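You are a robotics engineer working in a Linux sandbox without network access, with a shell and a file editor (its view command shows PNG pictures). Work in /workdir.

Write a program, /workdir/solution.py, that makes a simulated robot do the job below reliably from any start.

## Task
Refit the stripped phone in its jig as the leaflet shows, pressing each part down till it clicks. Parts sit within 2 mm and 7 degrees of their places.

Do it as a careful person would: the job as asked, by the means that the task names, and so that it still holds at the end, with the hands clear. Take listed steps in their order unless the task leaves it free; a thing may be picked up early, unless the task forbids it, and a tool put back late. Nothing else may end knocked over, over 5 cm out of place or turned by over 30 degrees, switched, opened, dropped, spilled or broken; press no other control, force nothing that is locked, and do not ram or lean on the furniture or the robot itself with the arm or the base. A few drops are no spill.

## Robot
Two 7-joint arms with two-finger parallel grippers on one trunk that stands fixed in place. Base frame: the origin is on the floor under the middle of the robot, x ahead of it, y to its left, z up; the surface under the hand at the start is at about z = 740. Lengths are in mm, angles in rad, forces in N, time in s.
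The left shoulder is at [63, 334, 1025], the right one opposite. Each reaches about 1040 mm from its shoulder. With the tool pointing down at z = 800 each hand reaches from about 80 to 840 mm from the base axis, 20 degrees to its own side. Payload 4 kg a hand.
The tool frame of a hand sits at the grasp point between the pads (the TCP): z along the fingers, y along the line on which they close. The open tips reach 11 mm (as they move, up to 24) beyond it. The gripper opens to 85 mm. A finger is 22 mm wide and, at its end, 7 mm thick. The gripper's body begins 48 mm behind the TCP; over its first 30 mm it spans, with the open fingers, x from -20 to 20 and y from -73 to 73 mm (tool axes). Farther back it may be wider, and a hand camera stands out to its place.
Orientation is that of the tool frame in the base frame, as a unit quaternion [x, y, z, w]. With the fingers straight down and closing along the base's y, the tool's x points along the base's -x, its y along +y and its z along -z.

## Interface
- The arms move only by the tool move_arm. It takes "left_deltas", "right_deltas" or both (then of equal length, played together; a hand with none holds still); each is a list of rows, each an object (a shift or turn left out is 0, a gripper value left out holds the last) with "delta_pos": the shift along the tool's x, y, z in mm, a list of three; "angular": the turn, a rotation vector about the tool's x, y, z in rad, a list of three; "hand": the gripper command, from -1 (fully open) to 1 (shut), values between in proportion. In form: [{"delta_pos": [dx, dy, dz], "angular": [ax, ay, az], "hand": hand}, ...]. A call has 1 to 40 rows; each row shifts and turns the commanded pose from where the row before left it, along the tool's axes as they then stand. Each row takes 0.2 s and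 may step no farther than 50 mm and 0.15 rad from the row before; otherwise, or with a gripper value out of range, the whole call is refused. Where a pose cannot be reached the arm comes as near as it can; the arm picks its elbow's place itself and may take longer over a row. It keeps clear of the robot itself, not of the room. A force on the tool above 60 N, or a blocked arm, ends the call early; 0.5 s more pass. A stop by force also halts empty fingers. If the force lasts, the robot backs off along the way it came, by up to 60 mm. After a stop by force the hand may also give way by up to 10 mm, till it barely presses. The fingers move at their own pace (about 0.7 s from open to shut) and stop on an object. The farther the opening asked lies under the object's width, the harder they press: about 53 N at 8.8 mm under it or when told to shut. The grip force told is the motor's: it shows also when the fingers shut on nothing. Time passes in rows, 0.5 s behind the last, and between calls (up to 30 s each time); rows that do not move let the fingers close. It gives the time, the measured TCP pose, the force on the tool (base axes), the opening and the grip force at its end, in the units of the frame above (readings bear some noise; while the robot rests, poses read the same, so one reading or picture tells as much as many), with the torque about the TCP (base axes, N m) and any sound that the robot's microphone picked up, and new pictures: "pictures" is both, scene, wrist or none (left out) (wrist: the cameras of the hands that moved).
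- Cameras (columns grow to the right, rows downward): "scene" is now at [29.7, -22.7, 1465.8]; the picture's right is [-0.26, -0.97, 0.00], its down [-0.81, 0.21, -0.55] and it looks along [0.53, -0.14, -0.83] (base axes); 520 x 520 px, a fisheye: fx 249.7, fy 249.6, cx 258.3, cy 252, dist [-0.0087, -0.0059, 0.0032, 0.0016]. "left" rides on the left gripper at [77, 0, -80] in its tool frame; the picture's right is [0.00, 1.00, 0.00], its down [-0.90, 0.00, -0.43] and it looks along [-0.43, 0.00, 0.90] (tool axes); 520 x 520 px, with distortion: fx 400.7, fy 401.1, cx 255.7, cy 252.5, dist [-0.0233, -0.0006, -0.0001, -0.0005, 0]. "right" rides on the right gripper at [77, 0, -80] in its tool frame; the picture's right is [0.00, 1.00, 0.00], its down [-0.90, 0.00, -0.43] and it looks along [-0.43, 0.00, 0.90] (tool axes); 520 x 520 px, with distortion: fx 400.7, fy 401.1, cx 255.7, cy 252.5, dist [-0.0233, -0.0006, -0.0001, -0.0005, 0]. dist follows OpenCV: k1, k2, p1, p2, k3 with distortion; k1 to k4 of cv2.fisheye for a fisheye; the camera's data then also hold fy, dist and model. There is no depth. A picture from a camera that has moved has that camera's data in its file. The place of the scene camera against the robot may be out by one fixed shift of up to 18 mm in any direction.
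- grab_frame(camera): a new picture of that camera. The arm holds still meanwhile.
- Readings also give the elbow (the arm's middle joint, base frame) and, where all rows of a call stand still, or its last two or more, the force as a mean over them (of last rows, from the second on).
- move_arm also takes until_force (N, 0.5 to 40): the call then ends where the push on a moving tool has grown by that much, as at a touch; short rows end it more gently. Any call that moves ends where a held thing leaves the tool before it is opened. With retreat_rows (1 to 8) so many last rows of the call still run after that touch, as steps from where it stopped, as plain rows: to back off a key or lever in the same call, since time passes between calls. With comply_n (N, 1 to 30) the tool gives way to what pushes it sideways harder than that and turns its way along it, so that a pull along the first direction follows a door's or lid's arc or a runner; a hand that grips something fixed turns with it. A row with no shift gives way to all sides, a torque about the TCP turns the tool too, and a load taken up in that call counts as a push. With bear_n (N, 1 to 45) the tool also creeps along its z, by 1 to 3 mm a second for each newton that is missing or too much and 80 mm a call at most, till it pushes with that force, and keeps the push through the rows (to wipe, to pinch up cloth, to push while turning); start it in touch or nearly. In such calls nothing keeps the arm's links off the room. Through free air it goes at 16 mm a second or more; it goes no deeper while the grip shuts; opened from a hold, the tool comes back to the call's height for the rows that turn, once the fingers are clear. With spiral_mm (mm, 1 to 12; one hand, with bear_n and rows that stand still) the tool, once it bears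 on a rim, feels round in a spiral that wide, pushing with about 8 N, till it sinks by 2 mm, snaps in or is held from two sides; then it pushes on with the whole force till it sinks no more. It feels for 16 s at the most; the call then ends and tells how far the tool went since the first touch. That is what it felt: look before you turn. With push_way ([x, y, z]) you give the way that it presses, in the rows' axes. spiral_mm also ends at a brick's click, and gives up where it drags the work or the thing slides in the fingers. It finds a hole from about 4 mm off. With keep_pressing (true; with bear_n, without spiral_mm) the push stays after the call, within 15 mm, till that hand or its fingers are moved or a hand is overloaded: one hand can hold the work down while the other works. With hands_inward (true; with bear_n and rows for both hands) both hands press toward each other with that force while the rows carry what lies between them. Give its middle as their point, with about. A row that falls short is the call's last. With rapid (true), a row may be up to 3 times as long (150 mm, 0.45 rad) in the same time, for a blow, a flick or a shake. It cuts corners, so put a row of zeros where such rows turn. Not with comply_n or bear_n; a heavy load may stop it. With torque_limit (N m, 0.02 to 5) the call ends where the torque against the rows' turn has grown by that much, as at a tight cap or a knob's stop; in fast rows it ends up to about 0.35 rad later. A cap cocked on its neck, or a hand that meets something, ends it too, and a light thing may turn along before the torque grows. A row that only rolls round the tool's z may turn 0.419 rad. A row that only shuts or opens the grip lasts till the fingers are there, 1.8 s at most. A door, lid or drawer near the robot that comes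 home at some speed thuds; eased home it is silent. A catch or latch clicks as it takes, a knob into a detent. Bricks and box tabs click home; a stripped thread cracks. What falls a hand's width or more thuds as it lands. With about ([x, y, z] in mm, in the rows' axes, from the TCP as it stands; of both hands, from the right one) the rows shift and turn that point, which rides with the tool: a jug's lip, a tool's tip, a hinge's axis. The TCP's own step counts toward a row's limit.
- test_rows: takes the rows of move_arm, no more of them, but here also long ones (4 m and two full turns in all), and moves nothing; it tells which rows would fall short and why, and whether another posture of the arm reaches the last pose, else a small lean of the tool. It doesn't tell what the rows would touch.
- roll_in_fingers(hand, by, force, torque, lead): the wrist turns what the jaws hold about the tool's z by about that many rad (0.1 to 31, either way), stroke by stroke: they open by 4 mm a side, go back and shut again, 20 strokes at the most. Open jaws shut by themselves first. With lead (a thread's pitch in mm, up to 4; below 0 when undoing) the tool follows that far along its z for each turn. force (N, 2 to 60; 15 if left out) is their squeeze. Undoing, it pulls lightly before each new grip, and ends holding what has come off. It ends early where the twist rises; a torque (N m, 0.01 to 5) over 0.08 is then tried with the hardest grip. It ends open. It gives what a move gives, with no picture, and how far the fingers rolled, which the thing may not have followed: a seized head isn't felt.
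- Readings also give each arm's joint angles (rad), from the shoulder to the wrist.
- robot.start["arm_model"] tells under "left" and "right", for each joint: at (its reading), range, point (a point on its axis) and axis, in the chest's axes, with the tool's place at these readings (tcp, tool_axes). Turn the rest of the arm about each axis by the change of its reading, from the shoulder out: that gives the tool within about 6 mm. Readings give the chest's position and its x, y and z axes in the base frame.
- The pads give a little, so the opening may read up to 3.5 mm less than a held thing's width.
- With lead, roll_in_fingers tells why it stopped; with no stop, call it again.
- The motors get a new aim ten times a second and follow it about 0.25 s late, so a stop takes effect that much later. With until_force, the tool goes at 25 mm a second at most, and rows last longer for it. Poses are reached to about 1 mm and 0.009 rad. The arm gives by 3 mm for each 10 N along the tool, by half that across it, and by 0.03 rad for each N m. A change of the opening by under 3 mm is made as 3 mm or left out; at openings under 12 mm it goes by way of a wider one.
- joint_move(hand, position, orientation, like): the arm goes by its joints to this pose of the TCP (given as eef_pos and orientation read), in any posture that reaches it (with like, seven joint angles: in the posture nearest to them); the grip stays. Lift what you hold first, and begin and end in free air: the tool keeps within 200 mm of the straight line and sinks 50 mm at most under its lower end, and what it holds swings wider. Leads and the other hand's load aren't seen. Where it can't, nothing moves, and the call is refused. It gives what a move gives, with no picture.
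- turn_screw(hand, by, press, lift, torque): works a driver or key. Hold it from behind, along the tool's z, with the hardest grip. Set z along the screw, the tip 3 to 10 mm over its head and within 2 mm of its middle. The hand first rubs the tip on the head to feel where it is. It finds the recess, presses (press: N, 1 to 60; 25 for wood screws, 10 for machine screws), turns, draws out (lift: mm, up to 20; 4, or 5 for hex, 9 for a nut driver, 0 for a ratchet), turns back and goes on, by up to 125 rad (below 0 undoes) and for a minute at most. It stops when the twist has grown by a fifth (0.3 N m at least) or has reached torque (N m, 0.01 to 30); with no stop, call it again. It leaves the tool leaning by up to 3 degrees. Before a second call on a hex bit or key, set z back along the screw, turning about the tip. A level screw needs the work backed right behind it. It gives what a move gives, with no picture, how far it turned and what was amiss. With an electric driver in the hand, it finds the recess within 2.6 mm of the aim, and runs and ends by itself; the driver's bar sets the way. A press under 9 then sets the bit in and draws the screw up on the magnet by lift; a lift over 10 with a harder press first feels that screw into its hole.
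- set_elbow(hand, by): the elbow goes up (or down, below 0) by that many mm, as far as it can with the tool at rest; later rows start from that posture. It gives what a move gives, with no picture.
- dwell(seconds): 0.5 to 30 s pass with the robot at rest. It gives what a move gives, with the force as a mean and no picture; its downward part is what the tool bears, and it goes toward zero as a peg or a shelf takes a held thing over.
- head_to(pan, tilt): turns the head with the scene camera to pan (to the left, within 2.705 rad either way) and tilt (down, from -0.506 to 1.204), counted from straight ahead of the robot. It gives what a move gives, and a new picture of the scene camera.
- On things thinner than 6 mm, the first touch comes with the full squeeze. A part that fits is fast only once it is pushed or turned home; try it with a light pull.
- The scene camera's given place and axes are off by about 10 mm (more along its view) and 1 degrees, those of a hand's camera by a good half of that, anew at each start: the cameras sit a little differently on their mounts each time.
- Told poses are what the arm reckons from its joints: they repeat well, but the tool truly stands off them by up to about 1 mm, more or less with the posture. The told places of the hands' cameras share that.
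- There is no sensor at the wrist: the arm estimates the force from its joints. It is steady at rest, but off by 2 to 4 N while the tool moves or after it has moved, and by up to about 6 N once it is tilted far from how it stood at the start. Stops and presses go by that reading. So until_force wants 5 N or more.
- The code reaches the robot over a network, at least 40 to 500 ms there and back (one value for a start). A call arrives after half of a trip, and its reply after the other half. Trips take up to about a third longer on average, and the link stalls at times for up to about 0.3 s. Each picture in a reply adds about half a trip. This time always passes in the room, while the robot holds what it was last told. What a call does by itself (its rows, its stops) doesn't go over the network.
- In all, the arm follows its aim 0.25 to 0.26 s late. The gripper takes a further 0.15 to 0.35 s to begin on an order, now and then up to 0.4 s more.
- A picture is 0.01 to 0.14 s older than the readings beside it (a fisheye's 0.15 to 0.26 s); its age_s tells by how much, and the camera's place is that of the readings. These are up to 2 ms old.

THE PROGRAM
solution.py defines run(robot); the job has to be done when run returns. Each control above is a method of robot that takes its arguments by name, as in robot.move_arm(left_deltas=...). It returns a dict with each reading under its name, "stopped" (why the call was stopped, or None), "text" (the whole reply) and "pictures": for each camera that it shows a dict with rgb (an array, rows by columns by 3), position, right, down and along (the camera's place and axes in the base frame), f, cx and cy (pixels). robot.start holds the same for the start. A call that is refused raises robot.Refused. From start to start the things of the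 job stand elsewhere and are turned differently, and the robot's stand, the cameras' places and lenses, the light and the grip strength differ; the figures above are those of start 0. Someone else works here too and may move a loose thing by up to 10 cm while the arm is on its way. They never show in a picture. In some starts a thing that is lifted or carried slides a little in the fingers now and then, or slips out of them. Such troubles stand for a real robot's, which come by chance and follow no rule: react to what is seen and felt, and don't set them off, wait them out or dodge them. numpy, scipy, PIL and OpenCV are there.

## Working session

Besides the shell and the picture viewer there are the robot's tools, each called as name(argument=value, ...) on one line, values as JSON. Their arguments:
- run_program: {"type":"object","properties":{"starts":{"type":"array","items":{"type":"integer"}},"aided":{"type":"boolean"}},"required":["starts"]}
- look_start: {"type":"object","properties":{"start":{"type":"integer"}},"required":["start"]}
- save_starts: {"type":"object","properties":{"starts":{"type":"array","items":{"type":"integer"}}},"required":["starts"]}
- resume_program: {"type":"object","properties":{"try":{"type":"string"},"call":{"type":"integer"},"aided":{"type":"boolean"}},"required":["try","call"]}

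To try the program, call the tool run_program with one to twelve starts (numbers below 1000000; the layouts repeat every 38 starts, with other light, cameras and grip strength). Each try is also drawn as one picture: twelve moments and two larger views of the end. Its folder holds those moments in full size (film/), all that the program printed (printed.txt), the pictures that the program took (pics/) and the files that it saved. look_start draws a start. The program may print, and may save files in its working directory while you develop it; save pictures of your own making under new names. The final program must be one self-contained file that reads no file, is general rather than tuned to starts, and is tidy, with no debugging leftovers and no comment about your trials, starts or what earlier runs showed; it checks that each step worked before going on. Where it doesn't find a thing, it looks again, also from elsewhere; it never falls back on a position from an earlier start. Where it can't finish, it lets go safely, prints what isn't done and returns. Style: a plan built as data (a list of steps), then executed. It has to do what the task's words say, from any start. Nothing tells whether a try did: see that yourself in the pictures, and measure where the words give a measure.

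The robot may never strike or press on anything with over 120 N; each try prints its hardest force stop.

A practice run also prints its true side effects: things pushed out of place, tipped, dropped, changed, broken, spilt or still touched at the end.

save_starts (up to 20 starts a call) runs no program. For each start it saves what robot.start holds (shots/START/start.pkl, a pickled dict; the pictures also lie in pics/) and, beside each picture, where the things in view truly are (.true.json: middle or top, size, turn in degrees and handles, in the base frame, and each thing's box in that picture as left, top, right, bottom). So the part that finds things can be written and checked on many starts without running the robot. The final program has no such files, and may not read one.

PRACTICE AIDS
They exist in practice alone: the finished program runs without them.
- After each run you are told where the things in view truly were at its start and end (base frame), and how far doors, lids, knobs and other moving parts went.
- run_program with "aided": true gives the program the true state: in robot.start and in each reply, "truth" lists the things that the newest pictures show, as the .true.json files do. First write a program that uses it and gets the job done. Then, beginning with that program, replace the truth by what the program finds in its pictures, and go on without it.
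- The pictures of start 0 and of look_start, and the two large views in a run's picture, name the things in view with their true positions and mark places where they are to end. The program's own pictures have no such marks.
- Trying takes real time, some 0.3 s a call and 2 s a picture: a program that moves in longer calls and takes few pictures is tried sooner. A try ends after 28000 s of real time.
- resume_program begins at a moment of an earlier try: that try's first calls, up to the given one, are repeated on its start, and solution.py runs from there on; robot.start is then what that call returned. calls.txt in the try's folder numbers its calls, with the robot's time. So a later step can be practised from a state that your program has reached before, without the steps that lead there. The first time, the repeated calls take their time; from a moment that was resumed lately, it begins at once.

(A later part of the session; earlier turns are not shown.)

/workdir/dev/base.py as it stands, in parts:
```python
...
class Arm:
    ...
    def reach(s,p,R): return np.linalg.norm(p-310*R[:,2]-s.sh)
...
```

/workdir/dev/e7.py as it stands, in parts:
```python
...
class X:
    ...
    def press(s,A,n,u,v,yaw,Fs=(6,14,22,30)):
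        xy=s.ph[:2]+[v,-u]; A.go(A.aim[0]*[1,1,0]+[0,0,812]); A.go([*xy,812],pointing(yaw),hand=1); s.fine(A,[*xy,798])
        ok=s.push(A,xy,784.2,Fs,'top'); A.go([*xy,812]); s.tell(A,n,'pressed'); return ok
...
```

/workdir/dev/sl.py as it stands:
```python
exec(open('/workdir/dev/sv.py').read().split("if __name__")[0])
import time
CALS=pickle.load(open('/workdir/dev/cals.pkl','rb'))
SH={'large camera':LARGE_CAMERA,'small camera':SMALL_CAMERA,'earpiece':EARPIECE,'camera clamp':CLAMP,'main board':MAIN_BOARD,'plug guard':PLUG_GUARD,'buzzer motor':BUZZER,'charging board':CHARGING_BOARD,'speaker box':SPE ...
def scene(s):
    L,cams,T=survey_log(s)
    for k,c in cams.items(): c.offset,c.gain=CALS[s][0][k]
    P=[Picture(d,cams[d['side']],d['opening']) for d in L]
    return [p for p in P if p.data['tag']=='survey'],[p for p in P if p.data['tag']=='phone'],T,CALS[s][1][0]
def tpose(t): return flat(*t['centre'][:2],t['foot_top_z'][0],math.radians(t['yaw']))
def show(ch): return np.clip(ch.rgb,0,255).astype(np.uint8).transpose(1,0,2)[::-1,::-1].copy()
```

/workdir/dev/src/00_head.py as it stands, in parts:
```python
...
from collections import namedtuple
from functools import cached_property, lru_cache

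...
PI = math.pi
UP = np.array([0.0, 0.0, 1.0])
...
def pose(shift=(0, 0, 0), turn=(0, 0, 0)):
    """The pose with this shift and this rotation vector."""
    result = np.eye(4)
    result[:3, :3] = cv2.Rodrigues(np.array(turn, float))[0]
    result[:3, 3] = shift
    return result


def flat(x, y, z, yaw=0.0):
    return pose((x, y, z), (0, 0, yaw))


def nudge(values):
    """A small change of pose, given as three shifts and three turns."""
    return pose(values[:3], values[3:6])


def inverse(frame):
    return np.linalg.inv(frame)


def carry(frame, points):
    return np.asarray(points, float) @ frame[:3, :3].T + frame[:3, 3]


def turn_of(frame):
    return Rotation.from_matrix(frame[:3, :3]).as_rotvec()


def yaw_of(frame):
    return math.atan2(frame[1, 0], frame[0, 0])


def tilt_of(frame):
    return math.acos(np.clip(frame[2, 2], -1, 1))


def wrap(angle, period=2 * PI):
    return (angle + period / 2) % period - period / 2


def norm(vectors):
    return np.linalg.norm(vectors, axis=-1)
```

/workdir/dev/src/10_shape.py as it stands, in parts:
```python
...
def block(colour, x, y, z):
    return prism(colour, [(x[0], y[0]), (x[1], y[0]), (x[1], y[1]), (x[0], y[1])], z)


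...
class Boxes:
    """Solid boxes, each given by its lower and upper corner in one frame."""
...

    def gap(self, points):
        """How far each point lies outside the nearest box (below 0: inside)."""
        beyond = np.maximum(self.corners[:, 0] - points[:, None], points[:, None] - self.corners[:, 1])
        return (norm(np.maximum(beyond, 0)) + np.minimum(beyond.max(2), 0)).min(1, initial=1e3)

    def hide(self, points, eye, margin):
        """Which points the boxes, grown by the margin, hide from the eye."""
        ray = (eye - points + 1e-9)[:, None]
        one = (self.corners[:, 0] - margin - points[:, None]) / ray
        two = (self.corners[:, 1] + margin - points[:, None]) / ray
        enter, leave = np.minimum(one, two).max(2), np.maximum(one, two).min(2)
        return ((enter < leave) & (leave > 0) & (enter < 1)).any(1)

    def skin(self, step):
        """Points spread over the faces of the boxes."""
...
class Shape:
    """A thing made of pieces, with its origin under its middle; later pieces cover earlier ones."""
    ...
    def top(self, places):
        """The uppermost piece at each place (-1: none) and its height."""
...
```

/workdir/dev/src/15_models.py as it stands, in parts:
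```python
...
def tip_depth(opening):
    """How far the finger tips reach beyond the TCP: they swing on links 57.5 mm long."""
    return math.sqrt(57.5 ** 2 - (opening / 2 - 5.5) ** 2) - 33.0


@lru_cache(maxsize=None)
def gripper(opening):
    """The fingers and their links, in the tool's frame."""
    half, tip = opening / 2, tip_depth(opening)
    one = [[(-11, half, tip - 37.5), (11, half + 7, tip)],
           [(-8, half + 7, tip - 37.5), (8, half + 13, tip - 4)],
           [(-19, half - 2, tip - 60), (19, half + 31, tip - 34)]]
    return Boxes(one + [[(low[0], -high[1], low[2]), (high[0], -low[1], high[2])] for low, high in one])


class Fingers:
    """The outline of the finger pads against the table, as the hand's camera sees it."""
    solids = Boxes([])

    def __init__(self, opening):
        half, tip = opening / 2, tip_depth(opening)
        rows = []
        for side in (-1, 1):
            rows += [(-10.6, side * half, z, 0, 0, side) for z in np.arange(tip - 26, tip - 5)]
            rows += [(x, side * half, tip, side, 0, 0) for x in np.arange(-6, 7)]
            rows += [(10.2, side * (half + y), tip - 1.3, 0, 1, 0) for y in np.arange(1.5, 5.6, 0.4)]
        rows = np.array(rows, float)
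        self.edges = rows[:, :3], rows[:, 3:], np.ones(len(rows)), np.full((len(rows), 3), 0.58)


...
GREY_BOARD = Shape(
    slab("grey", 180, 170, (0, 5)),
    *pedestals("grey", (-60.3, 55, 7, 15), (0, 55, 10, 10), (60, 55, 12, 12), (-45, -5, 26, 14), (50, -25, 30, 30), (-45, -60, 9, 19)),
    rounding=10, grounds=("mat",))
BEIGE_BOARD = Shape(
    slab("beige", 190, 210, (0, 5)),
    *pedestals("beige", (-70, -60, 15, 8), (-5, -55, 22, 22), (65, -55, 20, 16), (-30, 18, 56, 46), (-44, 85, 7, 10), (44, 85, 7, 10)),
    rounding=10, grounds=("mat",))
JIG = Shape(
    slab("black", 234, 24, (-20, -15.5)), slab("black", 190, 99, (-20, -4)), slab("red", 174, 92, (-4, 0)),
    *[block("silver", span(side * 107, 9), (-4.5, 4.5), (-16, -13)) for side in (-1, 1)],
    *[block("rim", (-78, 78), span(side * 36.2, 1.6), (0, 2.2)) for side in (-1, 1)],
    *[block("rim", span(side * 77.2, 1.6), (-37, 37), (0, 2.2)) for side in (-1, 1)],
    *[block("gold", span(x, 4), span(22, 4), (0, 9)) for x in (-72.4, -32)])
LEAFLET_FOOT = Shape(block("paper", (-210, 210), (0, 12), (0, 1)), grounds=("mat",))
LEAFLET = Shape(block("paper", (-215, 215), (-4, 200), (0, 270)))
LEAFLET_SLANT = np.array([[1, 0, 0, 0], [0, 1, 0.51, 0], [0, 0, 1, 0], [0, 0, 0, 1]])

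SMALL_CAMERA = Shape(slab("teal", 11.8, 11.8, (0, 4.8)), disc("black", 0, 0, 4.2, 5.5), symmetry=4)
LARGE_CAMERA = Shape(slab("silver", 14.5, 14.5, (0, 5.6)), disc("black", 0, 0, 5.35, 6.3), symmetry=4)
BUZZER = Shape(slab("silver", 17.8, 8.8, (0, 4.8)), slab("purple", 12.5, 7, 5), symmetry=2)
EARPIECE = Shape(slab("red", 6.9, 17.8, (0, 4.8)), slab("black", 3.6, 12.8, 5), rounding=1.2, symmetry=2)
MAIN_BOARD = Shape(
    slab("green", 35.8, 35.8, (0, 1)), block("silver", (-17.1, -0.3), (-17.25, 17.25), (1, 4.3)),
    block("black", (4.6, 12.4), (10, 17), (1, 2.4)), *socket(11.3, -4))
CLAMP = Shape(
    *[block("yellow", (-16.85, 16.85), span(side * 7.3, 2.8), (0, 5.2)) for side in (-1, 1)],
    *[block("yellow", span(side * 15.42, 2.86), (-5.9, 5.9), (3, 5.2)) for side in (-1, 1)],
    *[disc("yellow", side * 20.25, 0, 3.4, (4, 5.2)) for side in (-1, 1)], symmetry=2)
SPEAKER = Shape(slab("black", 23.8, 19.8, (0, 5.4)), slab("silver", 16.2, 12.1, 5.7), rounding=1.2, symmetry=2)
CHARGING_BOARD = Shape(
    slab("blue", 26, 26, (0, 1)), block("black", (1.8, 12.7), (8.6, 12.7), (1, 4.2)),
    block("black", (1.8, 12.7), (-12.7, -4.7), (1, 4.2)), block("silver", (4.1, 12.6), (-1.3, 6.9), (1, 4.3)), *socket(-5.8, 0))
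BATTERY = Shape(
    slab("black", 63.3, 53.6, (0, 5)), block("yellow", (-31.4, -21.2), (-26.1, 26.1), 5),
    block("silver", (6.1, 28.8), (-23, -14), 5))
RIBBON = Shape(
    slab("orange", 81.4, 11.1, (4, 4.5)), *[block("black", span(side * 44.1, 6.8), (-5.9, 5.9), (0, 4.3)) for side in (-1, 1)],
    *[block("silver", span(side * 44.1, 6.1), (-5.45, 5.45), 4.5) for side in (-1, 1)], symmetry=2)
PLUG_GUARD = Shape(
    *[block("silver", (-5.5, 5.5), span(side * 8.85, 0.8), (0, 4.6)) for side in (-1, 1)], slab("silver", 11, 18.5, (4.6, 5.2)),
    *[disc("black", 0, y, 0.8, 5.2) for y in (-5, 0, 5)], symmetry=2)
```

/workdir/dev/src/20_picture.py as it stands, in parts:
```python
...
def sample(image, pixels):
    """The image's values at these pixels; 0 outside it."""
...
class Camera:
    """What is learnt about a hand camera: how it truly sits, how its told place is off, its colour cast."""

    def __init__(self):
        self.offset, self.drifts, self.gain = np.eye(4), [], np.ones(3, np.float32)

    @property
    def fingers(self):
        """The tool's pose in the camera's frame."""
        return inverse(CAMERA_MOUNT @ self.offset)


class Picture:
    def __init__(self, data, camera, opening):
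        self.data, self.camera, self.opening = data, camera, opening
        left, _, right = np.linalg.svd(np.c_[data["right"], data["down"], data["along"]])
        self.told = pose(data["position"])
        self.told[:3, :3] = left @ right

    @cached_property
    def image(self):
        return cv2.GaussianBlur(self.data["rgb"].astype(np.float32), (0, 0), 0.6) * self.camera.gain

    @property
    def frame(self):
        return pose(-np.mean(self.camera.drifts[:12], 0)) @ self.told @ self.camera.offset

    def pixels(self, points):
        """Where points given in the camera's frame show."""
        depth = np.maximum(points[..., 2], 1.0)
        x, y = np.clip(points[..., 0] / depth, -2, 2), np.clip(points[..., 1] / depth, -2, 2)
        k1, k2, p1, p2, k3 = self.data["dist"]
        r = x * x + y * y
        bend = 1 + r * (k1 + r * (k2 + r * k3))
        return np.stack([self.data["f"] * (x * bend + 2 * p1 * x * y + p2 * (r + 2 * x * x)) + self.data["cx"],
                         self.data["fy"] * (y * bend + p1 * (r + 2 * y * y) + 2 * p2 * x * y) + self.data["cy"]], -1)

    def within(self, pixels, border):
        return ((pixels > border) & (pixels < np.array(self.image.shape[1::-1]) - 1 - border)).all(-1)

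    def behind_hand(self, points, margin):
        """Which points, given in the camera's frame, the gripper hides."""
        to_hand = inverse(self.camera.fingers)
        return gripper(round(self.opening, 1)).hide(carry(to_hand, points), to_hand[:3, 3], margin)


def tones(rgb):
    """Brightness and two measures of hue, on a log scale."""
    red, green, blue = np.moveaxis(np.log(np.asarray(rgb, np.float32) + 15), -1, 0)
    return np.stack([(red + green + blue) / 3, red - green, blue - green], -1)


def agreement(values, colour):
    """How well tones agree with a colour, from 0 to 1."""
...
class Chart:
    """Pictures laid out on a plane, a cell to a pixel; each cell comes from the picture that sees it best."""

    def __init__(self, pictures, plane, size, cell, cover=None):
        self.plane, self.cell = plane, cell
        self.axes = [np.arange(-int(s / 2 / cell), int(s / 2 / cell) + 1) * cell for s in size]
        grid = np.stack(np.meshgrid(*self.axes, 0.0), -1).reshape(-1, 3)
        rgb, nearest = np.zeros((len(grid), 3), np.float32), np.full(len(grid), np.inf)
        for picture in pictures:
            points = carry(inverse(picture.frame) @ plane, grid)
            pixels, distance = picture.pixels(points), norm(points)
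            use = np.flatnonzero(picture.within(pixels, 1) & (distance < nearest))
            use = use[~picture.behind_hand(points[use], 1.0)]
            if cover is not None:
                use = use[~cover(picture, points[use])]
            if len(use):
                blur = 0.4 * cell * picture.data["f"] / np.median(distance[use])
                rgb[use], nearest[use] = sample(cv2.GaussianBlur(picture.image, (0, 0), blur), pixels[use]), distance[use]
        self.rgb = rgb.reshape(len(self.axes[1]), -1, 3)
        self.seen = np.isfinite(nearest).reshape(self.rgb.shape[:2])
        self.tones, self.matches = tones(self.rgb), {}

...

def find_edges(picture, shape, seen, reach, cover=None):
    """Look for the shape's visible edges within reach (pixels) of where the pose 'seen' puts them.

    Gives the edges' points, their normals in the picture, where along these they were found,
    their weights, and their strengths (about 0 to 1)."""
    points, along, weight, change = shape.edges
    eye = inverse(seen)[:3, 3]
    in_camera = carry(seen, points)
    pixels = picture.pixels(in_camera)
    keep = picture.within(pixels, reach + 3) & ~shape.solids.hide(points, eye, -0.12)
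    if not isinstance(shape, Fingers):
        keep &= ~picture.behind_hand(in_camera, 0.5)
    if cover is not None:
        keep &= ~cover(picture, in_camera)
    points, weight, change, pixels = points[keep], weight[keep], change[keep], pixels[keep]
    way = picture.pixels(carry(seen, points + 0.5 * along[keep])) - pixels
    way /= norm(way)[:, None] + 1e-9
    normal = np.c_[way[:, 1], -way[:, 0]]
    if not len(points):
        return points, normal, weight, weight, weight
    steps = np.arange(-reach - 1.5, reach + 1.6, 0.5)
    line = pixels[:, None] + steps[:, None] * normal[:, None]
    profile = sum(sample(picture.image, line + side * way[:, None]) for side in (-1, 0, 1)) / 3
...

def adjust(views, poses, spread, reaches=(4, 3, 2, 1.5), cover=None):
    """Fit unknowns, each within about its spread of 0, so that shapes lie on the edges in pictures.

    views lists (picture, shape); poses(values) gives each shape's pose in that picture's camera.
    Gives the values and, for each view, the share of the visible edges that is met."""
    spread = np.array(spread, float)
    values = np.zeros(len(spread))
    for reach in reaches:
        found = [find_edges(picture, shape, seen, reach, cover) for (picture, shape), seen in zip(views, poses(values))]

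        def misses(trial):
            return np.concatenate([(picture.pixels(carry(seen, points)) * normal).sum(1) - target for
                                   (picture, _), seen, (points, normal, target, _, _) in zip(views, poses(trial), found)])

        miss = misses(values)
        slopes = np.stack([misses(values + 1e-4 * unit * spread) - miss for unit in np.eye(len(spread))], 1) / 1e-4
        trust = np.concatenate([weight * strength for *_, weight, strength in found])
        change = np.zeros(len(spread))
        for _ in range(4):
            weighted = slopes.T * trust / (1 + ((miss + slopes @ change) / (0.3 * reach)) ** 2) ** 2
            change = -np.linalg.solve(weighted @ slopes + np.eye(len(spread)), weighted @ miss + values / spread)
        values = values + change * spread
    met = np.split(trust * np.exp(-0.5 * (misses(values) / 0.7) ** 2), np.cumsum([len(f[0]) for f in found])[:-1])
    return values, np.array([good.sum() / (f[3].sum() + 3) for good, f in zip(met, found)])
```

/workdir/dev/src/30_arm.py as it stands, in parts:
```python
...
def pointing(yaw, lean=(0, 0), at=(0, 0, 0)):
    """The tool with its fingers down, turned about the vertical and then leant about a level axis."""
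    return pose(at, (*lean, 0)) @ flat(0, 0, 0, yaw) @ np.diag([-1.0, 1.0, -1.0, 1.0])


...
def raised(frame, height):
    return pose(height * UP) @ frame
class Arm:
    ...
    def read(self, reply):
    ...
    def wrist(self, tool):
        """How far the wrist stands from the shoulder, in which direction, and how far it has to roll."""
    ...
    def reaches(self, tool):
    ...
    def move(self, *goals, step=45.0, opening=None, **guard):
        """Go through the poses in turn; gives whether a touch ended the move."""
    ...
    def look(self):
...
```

```bash
cd /workdir; cp -r dev/src dev/src_old; python3 - <<'E'
import re
p='dev/src/10_shape.py'; s=open(p).read()
s=s.replace('''    def gap(self, points):
        """How far each point lies outside the nearest box (below 0: inside)."""
        beyond = np.maximum(self.corners[:, 0] - points[:, None], points[:, None] - self.corners[:, 1])
        return (norm(np.maximum(beyond, 0)) + np.minimum(beyond.max(2), 0)).min(1, initial=1e3)

''','''    @property
    def vertices(self):
        """The eight corners of each box."""
        return np.stack([self.corners[:, ends, (0, 1, 2)] for ends in np.ndindex(2, 2, 2)], 1)

''')
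s=s.replace('''    @cached_property
    def edges(self):''','''    @cached_property
    def paint(self):
        """Points on the top, clear of its edges, and their colours."""
        places = self.low + self.size * np.mgrid[0.02:1:0.04, 0.02:1:0.04].reshape(2, -1).T
        index, height = self.top(places)
        clear = (index >= 0) & np.all([self.top(places + way)[0] == index for way in 0.5 * np.r_[np.eye(2), -np.eye(2)]], 0)
        return np.c_[places, height][clear], np.array([self.pieces[number].colour for number in index[clear]])

    @cached_property
    def tumbled(self):
        """The thing upside down and on its broad sides: each as a shape, with the thing's own pose in that shape's frame."""
        turns = [(PI, 0, 0)] + [np.roll((side * PI / 2, 0, 0), axis) * (1, 1, 0) for axis in (0, 1) for side in (-1, 1)
                                if self.size[1 - axis] < 4 * self.height and (side > 0 or self.symmetry == 1)]
        result = []
        for turn in turns:
            corners = np.sort(carry(pose(turn=turn), self.solids.corners), 1)
            shift = -np.r_[(corners[:, 0, :2].min(0) + corners[:, 1, :2].max(0)) / 2, corners[:, 0, 2].min()]
            pieces = [block(piece.colour, *map(tuple, box.T))
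                      for piece, box in zip([piece for piece in self.pieces if piece.solid], corners + shift)]
            result.append((Shape(*sorted(pieces, key=lambda piece: piece.high), rounding=self.rounding), pose(shift, turn)))
        return result

    @cached_property
    def edges(self):''')
open(p,'w').write(s)

p='dev/src/15_models.py'; s=open(p).read()
s=s.replace('''LEAFLET = Shape(block("paper", (-215, 215), (-4, 200), (0, 270)))
LEAFLET_SLANT = np.array([[1, 0, 0, 0], [0, 1, 0.51, 0], [0, 0, 1, 0], [0, 0, 0, 1]])
''','''LEAFLET = Shape(*[block("paper", (-216, 216), (0.51 * z - 4, 200), (z, z + 15)) for z in range(0, 270, 15)])
''')
s=s.replace('''class Fingers:''','''@lru_cache(maxsize=None)
def hand_skin(opening, play):
    """Points on the hand's outside, with the fingers anywhere between this opening and a wider one."""
    narrow, wide = gripper(opening).corners, gripper(opening + play).corners
    swept = np.stack([np.minimum(narrow, wide)[:, 0], np.maximum(narrow, wide)[:, 1]], 1)
    pads = Boxes(swept[[0, 1, 3, 4]]).skin(2.5)
    body = Boxes([*swept[[2, 5]], [(-52, -45, -120), (45, 45, -48)], [(40, -22, -115), (97, 22, -70)],
                  [(-48, -48, -260), (85, 48, -120)]])
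    return np.r_[pads[pads[:, 2] > tip_depth(opening) - 11], body.skin(16)]


class Fingers:''')
open(p,'w').write(s)

p='dev/src/20_picture.py'; s=open(p).read()
s=s.replace('''    def behind_hand(self, points, margin):
        """Which points, given in the camera's frame, the gripper hides."""
        to_hand = inverse(self.camera.fingers)
        return gripper(round(self.opening, 1)).hide(carry(to_hand, points), to_hand[:3, 3], margin)
''','''    def hidden(self, points, things=()):
        """Which points, given in the camera's frame, lie behind the gripper or one of the things (shape, pose)."""
        screens = [(gripper(round(self.opening, 1)), inverse(self.camera.fingers), 0.7)]
        screens += [(shape.solids, inverse(place) @ self.frame, 0.0) for shape, place in things]
        hidden = np.zeros(len(points), bool)
        for boxes, frame, margin in screens:
            local, bounds = carry(frame, points), Boxes([boxes.corners.min((0, 1)), boxes.corners.max((0, 1))])
            near = bounds.hide(local, frame[:3, 3], margin)
            hidden[near] |= boxes.hide(local[near], frame[:3, 3], margin)
        return hidden
''')
s=s.replace('''    def __init__(self, pictures, plane, size, cell, cover=None):''','''    def __init__(self, pictures, plane, size, cell, cover=()):''')
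s=s.replace('''            use = use[~picture.behind_hand(points[use], 1.0)]
            if cover is not None:
                use = use[~cover(picture, points[use])]
''','''            use = use[~picture.hidden(points[use], cover)]
''')
s=s.replace("def find_edges(picture, shape, seen, reach, cover=None):","def find_edges(picture, shape, seen, reach, cover=()):")
s=s.replace('''        keep &= ~picture.behind_hand(in_camera, 0.5)
    if cover is not None:
        keep &= ~cover(picture, in_camera)
''','''        keep &= ~picture.hidden(in_camera, [thing for thing in cover if thing[0] is not shape])
''')
s=s.replace("reaches=(4, 3, 2, 1.5), cover=None):","reaches=(4, 3, 2, 1.5), cover=()):")
open(p,'w').write(s)
E
cat > dev/src/17_plan.py <<'E'
# ---------------------------------------------------------------- the plan

# Two opposite faces to hold a part by: turned about its z from closing along its y, they lie 'width' apart,
# are 'length' long about 'middle' and span the heights 'low' to 'high'.
Grip = namedtuple("Grip", "turn middle length width low high")
# Where to press, in the part's frame, and how far the fingers stand apart for it.
Press = namedtuple("Press", "x y opening")
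# The seat is where the part's foot ends, in the phone's frame; 'drop' is from how high it may be let go there.
Step = namedtuple("Step", "name shape seat grips presses drop")

PLAN = [
    Step("small camera", SMALL_CAMERA, (-43, 22, 0), [Grip(0, 0, 11.8, 11.8, 0, 4.8)], [Press(-3, 0, 0)], 1.2),
    Step("large camera", LARGE_CAMERA, (-60, 22, 0), [Grip(0, 0, 14.5, 14.5, 0, 5.6)], [Press(3, 0, 0)], 1.2),
    Step("buzzer", BUZZER, (60, 3, 0), [Grip(0, 0, 17.8, 8.8, 0, 4.8), Grip(PI / 2, 0, 8.8, 17.8, 0, 4.8)],
         [Press(0, 0, 0)], 1.2),
    Step("earpiece", EARPIECE, (-70.5, -13, 0), [Grip(0, 0, 6.9, 17.8, 0, 4.8), Grip(PI / 2, 0, 17.8, 6.9, 0, 4.8)],
         [Press(0, 0, 0)], 1.2),
    Step("main board", MAIN_BOARD, (-45.5, -15, 0), [Grip(0, -8.7, 16.8, 34.5, 0.3, 4.3)], [Press(-3.5, 0, 0)], 1.2),
    Step("camera clamp", CLAMP, (-52.2, 22, 2.3), [Grip(0, 0, 33.7, 17.4, 0, 5.2)], [Press(0, 0, 8)], 1.2),
    Step("speaker", SPEAKER, (60, 21.5, 0), [Grip(PI / 2, 0, 19.8, 23.8, 0, 5.4), Grip(0, 0, 23.8, 19.8, 0, 5.4)],
         [Press(0, 0, 0)], 1.2),
    Step("charging board", CHARGING_BOARD, (60, -19, 0), [Grip(0, 7.2, 10.9, 25.4, 0.4, 4.2)], [Press(7, 0, 0)], 3.8),
    Step("battery", BATTERY, (9, 0, 0), [Grip(0, 0, 63.3, 53.6, 0, 5)],
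         [Press(0, 0, 0), Press(18, 0, 0), Press(-18, 0, 0)], 1.2),
    Step("ribbon", RIBBON, (10, -19, 1.6), [Grip(0, -44.1, 6.8, 11.8, 0, 4.4)],
         [Press(0, 0, 0), Press(-44.1, 0, 0), Press(44.1, 0, 0)], 2.5),
    Step("plug guard", PLUG_GUARD, (-34.2, -19, 1.9), [Grip(0, 0, 11, 18.5, 0, 5.2)], [Press(0, 0, 0)], 2.5),
]
# Parts that are easy to tell, or may lie over others, are looked for first.
SEARCH_ORDER = [RIBBON, BATTERY, MAIN_BOARD, CLAMP, SPEAKER, CHARGING_BOARD, LARGE_CAMERA, SMALL_CAMERA, EARPIECE,
                BUZZER, PLUG_GUARD]

PROUD = 1.1       # how far a part that is set in stands above its seat till it is pressed
CLEAR = 14.0      # the height over the phone's floor at which the hand and its load travel
E
cat >> dev/src/25_finding.py <<'E'


Find = namedtuple("Find", "score place")
NOTHING = Find(0.0, None)


def best_of(finds):
    return max(finds, key=lambda find: find.score, default=NOTHING)


def likeness(picture, shape, place, cover):
    """How well the colours of the shape's top agree with the picture, and what share of the top shows."""
    points, colours = shape.paint
    seen = inverse(picture.frame) @ place
    pixels = picture.pixels(carry(seen, points))
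    shown = picture.within(pixels, 2) & ~shape.solids.hide(points, inverse(seen)[:3, 3], -0.1)
    shown &= ~picture.hidden(carry(seen, points), [thing for thing in cover if thing[0] is not shape])
    values, total, weights = sample(picture.image, pixels), 0.0, 1e-9
    for colour in shape.colours:
        own = values[shown & (colours == colour)]
        if len(own) > 2:
            total += len(own) ** 0.5 * agreement(tones(np.median(own, 0)), colour)
            weights += len(own) ** 0.5
    return total / weights, shown.mean()


def fit_shape(pictures, shape, start, spread, cover, reaches=(6, 4, 3, 2, 1.5)):
    """Fit a shape to pictures from a rough pose, and score the fit from 0 to 1."""
    frames = [inverse(picture.frame) for picture in pictures]
    values, shares = adjust([(picture, shape) for picture in pictures],
                            lambda values: [frame @ start @ nudge(values) for frame in frames], spread, reaches, cover)
    place = start @ nudge(values)
    colour, shown = np.array([likeness(picture, shape, place, cover) for picture in pictures]).T
    edges = (shares * shown).sum() / (shown.sum() + 1e-9)
    return Find(edges * colour.max() ** 0.5 * min(1.0, shown.max() + 0.3), place)


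def measure(pictures, shape, guess, cover):
    """Find a part near a guess in close pictures, however it lies."""
    middle = carry(guess, (0, 0, shape.height / 2))
    size, cell = shape.size.max() + 50, max(0.6, shape.size.max() / 45)

    def tries(model, leans):
        spots = []
        for lean in leans:
            plane = pose(middle, (*lean, 0)) @ pose(UP * (model.face - model.height / 2))
            spots += [Find(*Chart([picture], plane, (size, size), cell).spot(model)[0]) for picture in pictures]
        loose = 0.15 if len(leans) > 1 else 0.01
        return best_of(fit_shape(pictures, model, spot.place, [2, 2, 4, loose, loose, 0.1], cover)
                       for spot in sorted(spots, key=lambda spot: -spot.score)[:8])

    best = tries(shape, [(0, 0)])
    askew = fit_shape(pictures, shape, best.place, [2, 2, 2, 0.15, 0.15, 0.1], cover)
    if best.score < 0.6 or tilt_of(askew.place) > 0.07:
        leans = [(0, 0)] + [tilt * np.array([math.cos(way), math.sin(way)])
                            for tilt in (0.3, 0.7) for way in np.arange(8) * PI / 4]
        askew = best_of([askew, tries(shape, leans)])
        if askew.score > best.score + 0.04 and tilt_of(askew.place) > 0.07:
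            best = askew
    if best.score < 0.6:
        for model, own in shape.tumbled:
            other = tries(model, [(0, 0)])
            best = best_of([best, Find(other.score - 0.1, other.place @ own)])
    return best
E
cat > dev/src/27_bench.py <<'E'
# ---------------------------------------------------------------- the table and what lies on it

class Relief:
    """The heights of things on the table, each grown by a millimetre."""
    CELL, CORNER, CELLS = 0.5, np.array([100.0, -800.0]), (2200, 3200)

    def __init__(self, things, table):
        self.table, self.heights = table, np.full(self.CELLS, table, np.float32)
        boxes = [box for shape, place in things for box in carry(place, shape.solids.vertices)]
        for box in sorted(boxes, key=lambda box: box[:, 2].max()):
            outline = cv2.convexHull(np.ascontiguousarray(self.cells(box)[:, ::-1]))
            cv2.fillConvexPoly(self.heights, outline, float(box[:, 2].max()))
        self.heights = cv2.dilate(self.heights, cv2.getStructuringElement(cv2.MORPH_ELLIPSE, (5, 5)))

    def cells(self, points):
        return np.clip((points[..., :2] - self.CORNER) / self.CELL + 0.5, 0, np.subtract(self.CELLS, 1)).astype(np.int32)

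    def lift(self, points):
        """How far the points have to rise to be clear of everything."""
        cells = self.cells(points)
        return float((self.heights[cells[..., 0], cells[..., 1]] - points[..., 2]).max())

    def free_spots(self, radius):
        """Places in front of the robot with bare mat for that radius around them."""
        room = cv2.distanceTransform((self.heights <= self.table + 0.5).astype(np.uint8), cv2.DIST_L2, 3) * self.CELL
        spots = np.mgrid[400:721:10.0, -400:401:10.0].reshape(2, -1).T
        return spots[room[tuple(self.cells(spots).T)] > radius]


class Bench:
    """What is known of the things on the table."""

    def __init__(self, phone):
        self.phone, self.table = phone, phone[2, 3] - 20
        self.stands, self.loose, self.leads, self.fitted = {}, {}, {}, []

    def seat(self, step):
        return self.phone @ pose(step.seat)

    @property
    def cover(self):
        """The things that may hide a part, as (shape, pose)."""
        leaflet = [(shape, place) for shape, place in self.stands.items() if shape is LEAFLET]
        return leaflet + list(self.loose.items()) + [(step.shape, self.seat(step)) for step in self.fitted]

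    @property
    def supports(self):
        return [(JIG, self.phone)] + list(self.stands.items())

    def relief(self, without=()):
        parts = [(shape, place) for shape, place in self.cover if shape not in (LEAFLET, *without)]
        return Relief(self.supports + parts, self.table)

    def ground(self, place):
        """The height of the support under the middle of a part."""
        heights = [self.table]
        for shape, frame in self.supports:
            local = carry(inverse(frame), place[:3, 3])[:2] + (0, 0)
            heights.append(frame[2, 3] + shape.top(local[None])[1][0])
        return max(heights)

    def chart_stands(self, pictures):
        """Find the leaflet and the two boards."""
        chart = Chart(pictures, flat(680, 0, self.table + 2), (720, 1200), 3.0)
        self.stands = {}
        score, foot = chart.spot(LEAFLET_FOOT, yaws=np.arange(-0.6, 0.6, 0.012) - PI / 2)[0]
        if score > 1.1:
            self.stands[LEAFLET] = flat(*foot[:2, 3], self.table, yaw_of(foot))
        for board in (GREY_BOARD, BEIGE_BOARD):
            score, place = chart.spot(board)[0]
            if score > 1.1:
                start = flat(*place[:2, 3], self.table, yaw_of(place))
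                self.stands[board] = fit_shape(pictures, board, start, [3, 3, 0.01, 1e-5, 1e-5, 0.05], self.cover, (8, 6, 4, 3, 2)).place

    def chart_parts(self, pictures):
        """List the likely places of each part that is not fitted yet, the best first."""
        self.loose, charts = {}, {}
        for picture in pictures:
            frame, level = picture.frame, self.table + 10
            middle = frame[:3, 3] + frame[:3, 2] * (level - frame[2, 3]) / frame[2, 2]
            charts[picture] = [Chart([picture], flat(middle[0] + 20, middle[1], level), (380, 360), cell, self.cover)
                               for cell in (1.25, 2.5)]
        for shape in SEARCH_ORDER:
            if all(shape is not step.shape for step in self.fitted):
                spots = [(*spot, picture) for picture in pictures
                         for spot in charts[picture][int(shape.size.max() > 25)].spot(shape, 4)]
                self.leads[shape] = self.sift(shape, sorted(spots, key=lambda spot: -spot[0]))
                self.next_lead(shape)

    def sift(self, shape, spots):
        """Check the best spots (score, pose, picture) by edges and colours; gives the distinct ones that may be the part."""
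        finds = []
        for _, place, picture in spots:
            if len(finds) < 20 and likeness(picture, shape, place, self.cover)[1] > 0.35:
                ray = place[:3, 3] - picture.frame[:3, 3]
                place = pose(ray * (self.ground(place) - place[2, 3]) / ray[2]) @ place
                finds.append(fit_shape([picture], shape, place, [2, 2, 0.3, 0.01, 0.01, 0.1], self.cover, (4, 3, 2, 1.5)))
        leads = []
        for score, place in sorted(finds, key=lambda find: -find.score):
            if score > 0.15 and all(norm(place[:2, 3] - lead.place[:2, 3]) > 15 for lead in leads):
                leads.append(Find(score, place))
        return leads[:3]

    def next_lead(self, shape):
        """Take the part to lie at the best place not yet looked at, if there is one."""
        self.loose.pop(shape, None)
        if self.leads[shape]:
            self.loose[shape] = self.leads[shape].pop(0).place
E
cat > dev/t_find.py <<'E'
exec(open('/workdir/dev/sl.py').read())
NAME={v:k for k,v in SH.items()}
def work(s):
    W,C,T,ph=scene(s); t=time.time(); b=Bench(ph); b.chart_stands(W); rec={}
    orig=b.next_lead
    def nl(sh): rec[NAME[sh]]=list(b.leads[sh]); orig(sh)
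    b.next_lead=nl; b.chart_parts(W)
    st={NAME.get(k,'refit leaflet'):v for k,v in b.stands.items()}
    return rec,st,T,ph,time.time()-t
if __name__=='__main__':
    from multiprocessing import Pool
    cv2.setNumThreads(1); ss=[int(a) for a in sys.argv[1:]] or range(38)
    R=dict(zip(ss,Pool(2).map(work,ss))); pickle.dump(R,open('dev/found.pkl','wb'))
    E=[];B=[]
    for s,(rec,st,T,ph,t) in R.items():
        o=[]
        for n,l in rec.items():
            d=[norm(f.place[:2,3]-T[n]['centre'][:2]) for f in l]
            if not d or d[0]>6: o.append(f"{n[:7]}:"+','.join(f'{f.score:.2f}@{x:.0f}' for f,x in zip(l,d)))
            elif T[n]['tilt']<3: E.append(np.r_[l[0].place[:3,3]-tpose(T[n])[:3,3],l[0].score])
        for n in ('grey module board','beige module board'): B.append(np.r_[st[n][:2,3]-T[n]['centre'][:2],math.degrees(wrap(yaw_of(st[n])-math.radians(T[n]['yaw'])))])
        lf=tpose(T['refit leaflet'])@pose((0,-96.5,0)); e=inverse(lf)@st['refit leaflet']
        if o or norm(e[:2,3])>8: print(s,f'{t:.0f}s',*o,'leaf',e[:2,3].round())
    E=np.array(E);B=np.array(B); print(E.mean(0),E.std(0),abs(E).max(0),B.std(0),abs(B).max(0))
E
time python3 dev/t_find.py
```

```text
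Still running in the background as job /tmp/bash_jobs.1000/48ca999bee11 (pid 4693).
```

```bash
cd /workdir; cat > dev/src/40_moves.py <<'E'
# ---------------------------------------------------------------- choosing moves

# A way to take a part: 'play' is how much wider than the part the fingers open, 'held' the part's pose in the tool.
Grasp = namedtuple("Grasp", "cost grip play tool held")
# 'goal' is "seat", "aside" or "press"; for "aside", 'pitch' is the tool's when it lays the part down.
Move = namedtuple("Move", "cost step goal arm grasp pitch")

PITCHES = (0, 0.1, 0.2, 0.35, 0.5, 0.65, 0.8, -0.1, -0.2, -0.35, -0.5, -0.65)     # above 0 the camera swings up


def pitched(yaw, pitch):
    return pointing(yaw) @ pose(turn=(0, pitch, 0))


def finger_ends(opening, pitch, inset):
    """Takes a frame at the fingers' ends, near their lower corner if they are pitched, to the tool's."""
    return pose(((11 - inset) * np.clip(pitch / 0.2, -1, 1), 0, -tip_depth(opening)))


def grasps(step, place, relief):
    """All ways to take a part in which the hand clears its surroundings and both pads get enough of it."""
    for turn, grip in product(range(step.shape.symmetry), step.grips):
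        part = place @ flat(0, 0, 0, turn * 2 * PI / step.shape.symmetry)
        frame = part @ flat(grip.middle, 0, (grip.low + grip.high) / 2, grip.turn)
        spread = np.mgrid[-0.475:0.5:0.05, -0.5:0.6, -0.475:0.5:0.05].transpose(2, 1, 3, 0).reshape(2, -1, 3)
        faces = carry(frame, spread * (grip.length, grip.width, grip.high - grip.low))
        slope, yaw = math.asin(np.clip(frame[2, 1], -1, 1)), math.atan2(frame[1, 1], frame[0, 1]) - PI / 2
        if abs(slope) > 0.6:
            continue
        tips = [(x, y * grip.width, tip_depth(grip.width)) for x in (-11, 11) for y in (-0.5, 0.5)]
        enough = min(30.0, grip.length * (grip.high - grip.low - 2.1))
        rolls = (0, slope / 2, slope) if abs(slope) > 0.07 else (0,)
        for roll, flip, pitch, slide in product(rolls, (0, PI), PITCHES, (0, -3, 3, -6, 6, -10, 10, -14, 14)):
            tool = (flat(*frame[:3, 3], yaw) @ pose((slide, 0, 0), (roll, 0, 0)) @ pitched(flip, pitch)
                    @ finger_ends(grip.width, pitch, 4))
            tool = raised(tool, faces[..., 2].min() + 0.7 - carry(tool, tips)[:, 2].min())
            for play in (9, 5):
                clear = raised(tool, max(0, relief.lift(carry(tool, hand_skin(grip.width, play))) + 0.6))
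                x, _, z = carry(inverse(clear), faces).T
                area = ((abs(x) < 10) & (z < tips[0][2] - 1.3)).mean(0).min() * grip.length * (grip.high - grip.low)
                if area > min(8.0, 0.6 * enough):
                    cost = 3 * abs(pitch) + 0.08 * abs(slide) + 0.15 * (9 - play) + 3 * max(0, 1 - area / enough)
                    yield Grasp(cost, grip, play, clear, inverse(clear) @ part)


def hovering(bench, tool, skin):
    """The tool raised or lowered to the height at which it travels."""
    return raised(tool, bench.phone[2, 3] + CLEAR - carry(tool, skin)[:, 2].min())


def effort(arm, tool):
    """The cost of getting the arm to a pose: infinite out of reach."""
    if not (arm.reaches(tool) and arm.reaches(raised(tool, 35))):
        return math.inf
    distance, _, roll = arm.wrist(tool)
    return max(0, distance - 660) / 80 + max(0, abs(roll) - 2.0) + max(0, 330 - distance) / 80


def detour(arm, tool):
    """A small cost that keeps the choice with the arm and the posture of the last look."""
    return 0.4 * (norm(arm.aim[:3, 3] - tool[:3, 3]) > 150) + 0.4 * min(1, 3 * norm(turn_of(inverse(arm.aim) @ tool)))


def taking_moves(bench, arms, step, to_seat=True, without=()):
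    """The possible moves that take a loose part to its seat or, dearer, lay it down nearer and flatter."""
    place, relief = bench.loose[step.shape], bench.relief(without=(step.shape, *without))
    lean_to = PI / 2 if tilt_of(place) > 2.2 else 0
    for grasp in grasps(step, place, relief):
        at_seat = raised(bench.seat(step), PROUD) @ inverse(grasp.held)
        drop = relief.lift(carry(at_seat, hand_skin(grasp.grip.width, 4))) + 0.3
        swing = abs(wrap(yaw_of(grasp.tool @ grasp.held) - yaw_of(bench.phone)))
        righting, pitch = min((3 * abs(tilt_of(pitched(0, pitch) @ grasp.held) - lean_to) + 0.5 * abs(pitch), pitch)
                              for pitch in PITCHES)
        stand = np.ptp(carry(pitched(0, pitch) @ grasp.held, step.shape.solids.vertices)[..., 2])
        for arm in arms:
            cost = grasp.cost + effort(arm, grasp.tool) + detour(arm, grasp.tool)
            if to_seat and tilt_of(place) < 0.07 and drop < step.drop:
                yield Move(cost + effort(arm, at_seat) + 0.5 * max(drop, 0) + 0.3 * swing, step, "seat", arm, grasp, 0)
            if righting < 2.0:
                yield Move(cost + 4 + 2 * righting + 0.1 * stand, step, "aside", arm, grasp, pitch)


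def pressing_moves(bench, arms, step, press):
    """The possible ways to put the fingers' ends on a part that lies at its seat."""
    top = raised(bench.seat(step), PROUD + step.shape.height)
    for arm, flip, pitch in product(arms, (0, PI), PITCHES):
        tool = top @ flat(press.x, press.y, 0, step.grips[0].turn) @ pitched(flip, pitch) @ finger_ends(press.opening, 4 * pitch, 0)
        grasp = Grasp(0, step.grips[0], 9, tool, None)
        yield Move(effort(arm, tool) + detour(arm, tool) + 8 * abs(pitch), step, "press", arm, grasp, pitch)


def cheapest(moves):
    return min((move for move in moves if move.cost < math.inf), key=lambda move: move.cost, default=None)
E
sed -i 's/^from functools import cached_property, lru_cache/from functools import cached_property, lru_cache\nfrom itertools import product/' dev/src/00_head.py
cat /tmp/bash_jobs.1000/48ca999bee11/stdout
```

```text
2 33s earpiec:0.33@370,0.33@242,0.30@224 leaf [1. 2.]
5 34s camera :0.16@175,0.15@364 leaf [2. 0.]
6 33s large c:0.40@95,0.37@126,0.32@187 earpiec:0.33@287,0.29@308,0.29@418 leaf [2. 0.]
9 32s main bo:0.18@306,0.18@2,0.18@313 leaf [1. 1.]
13 33s chargin: buzzer :0.27@291,0.26@255,0.25@289 leaf [-1.  2.]
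16 33s small c:0.48@244,0.48@1,0.32@72 leaf [-2.  3.]
17 34s buzzer :0.28@677,0.27@293,0.25@2 leaf [2. 2.]
18 34s large c:0.44@102,0.35@126,0.34@286 leaf [1. 2.]
22 31s plug gu:0.28@245,0.26@205,0.25@270 leaf [-1.  1.]
23 33s buzzer :0.25@236,0.24@208,0.21@0 leaf [-2.  2.]
26 33s plug gu:0.32@272,0.27@299,0.27@265 leaf [2. 3.]
27 31s speaker:0.49@7,0.31@271,0.31@459 leaf [2. 1.]
33 31s main bo:0.40@229,0.35@1,0.33@212 leaf [-2.  4.]
34 31s large c:0.32@629,0.30@368,0.28@325 plug gu:0.29@676,0.29@298,0.29@332 leaf [-0.  2.]
[ 0.14 -0.04 -0.39  0.68] [0.99 0.91 2.13 0.12] [5.35 4.47 7.99 0.93] [0.57 0.48 0.28] [1.9  1.31 0.68]
```

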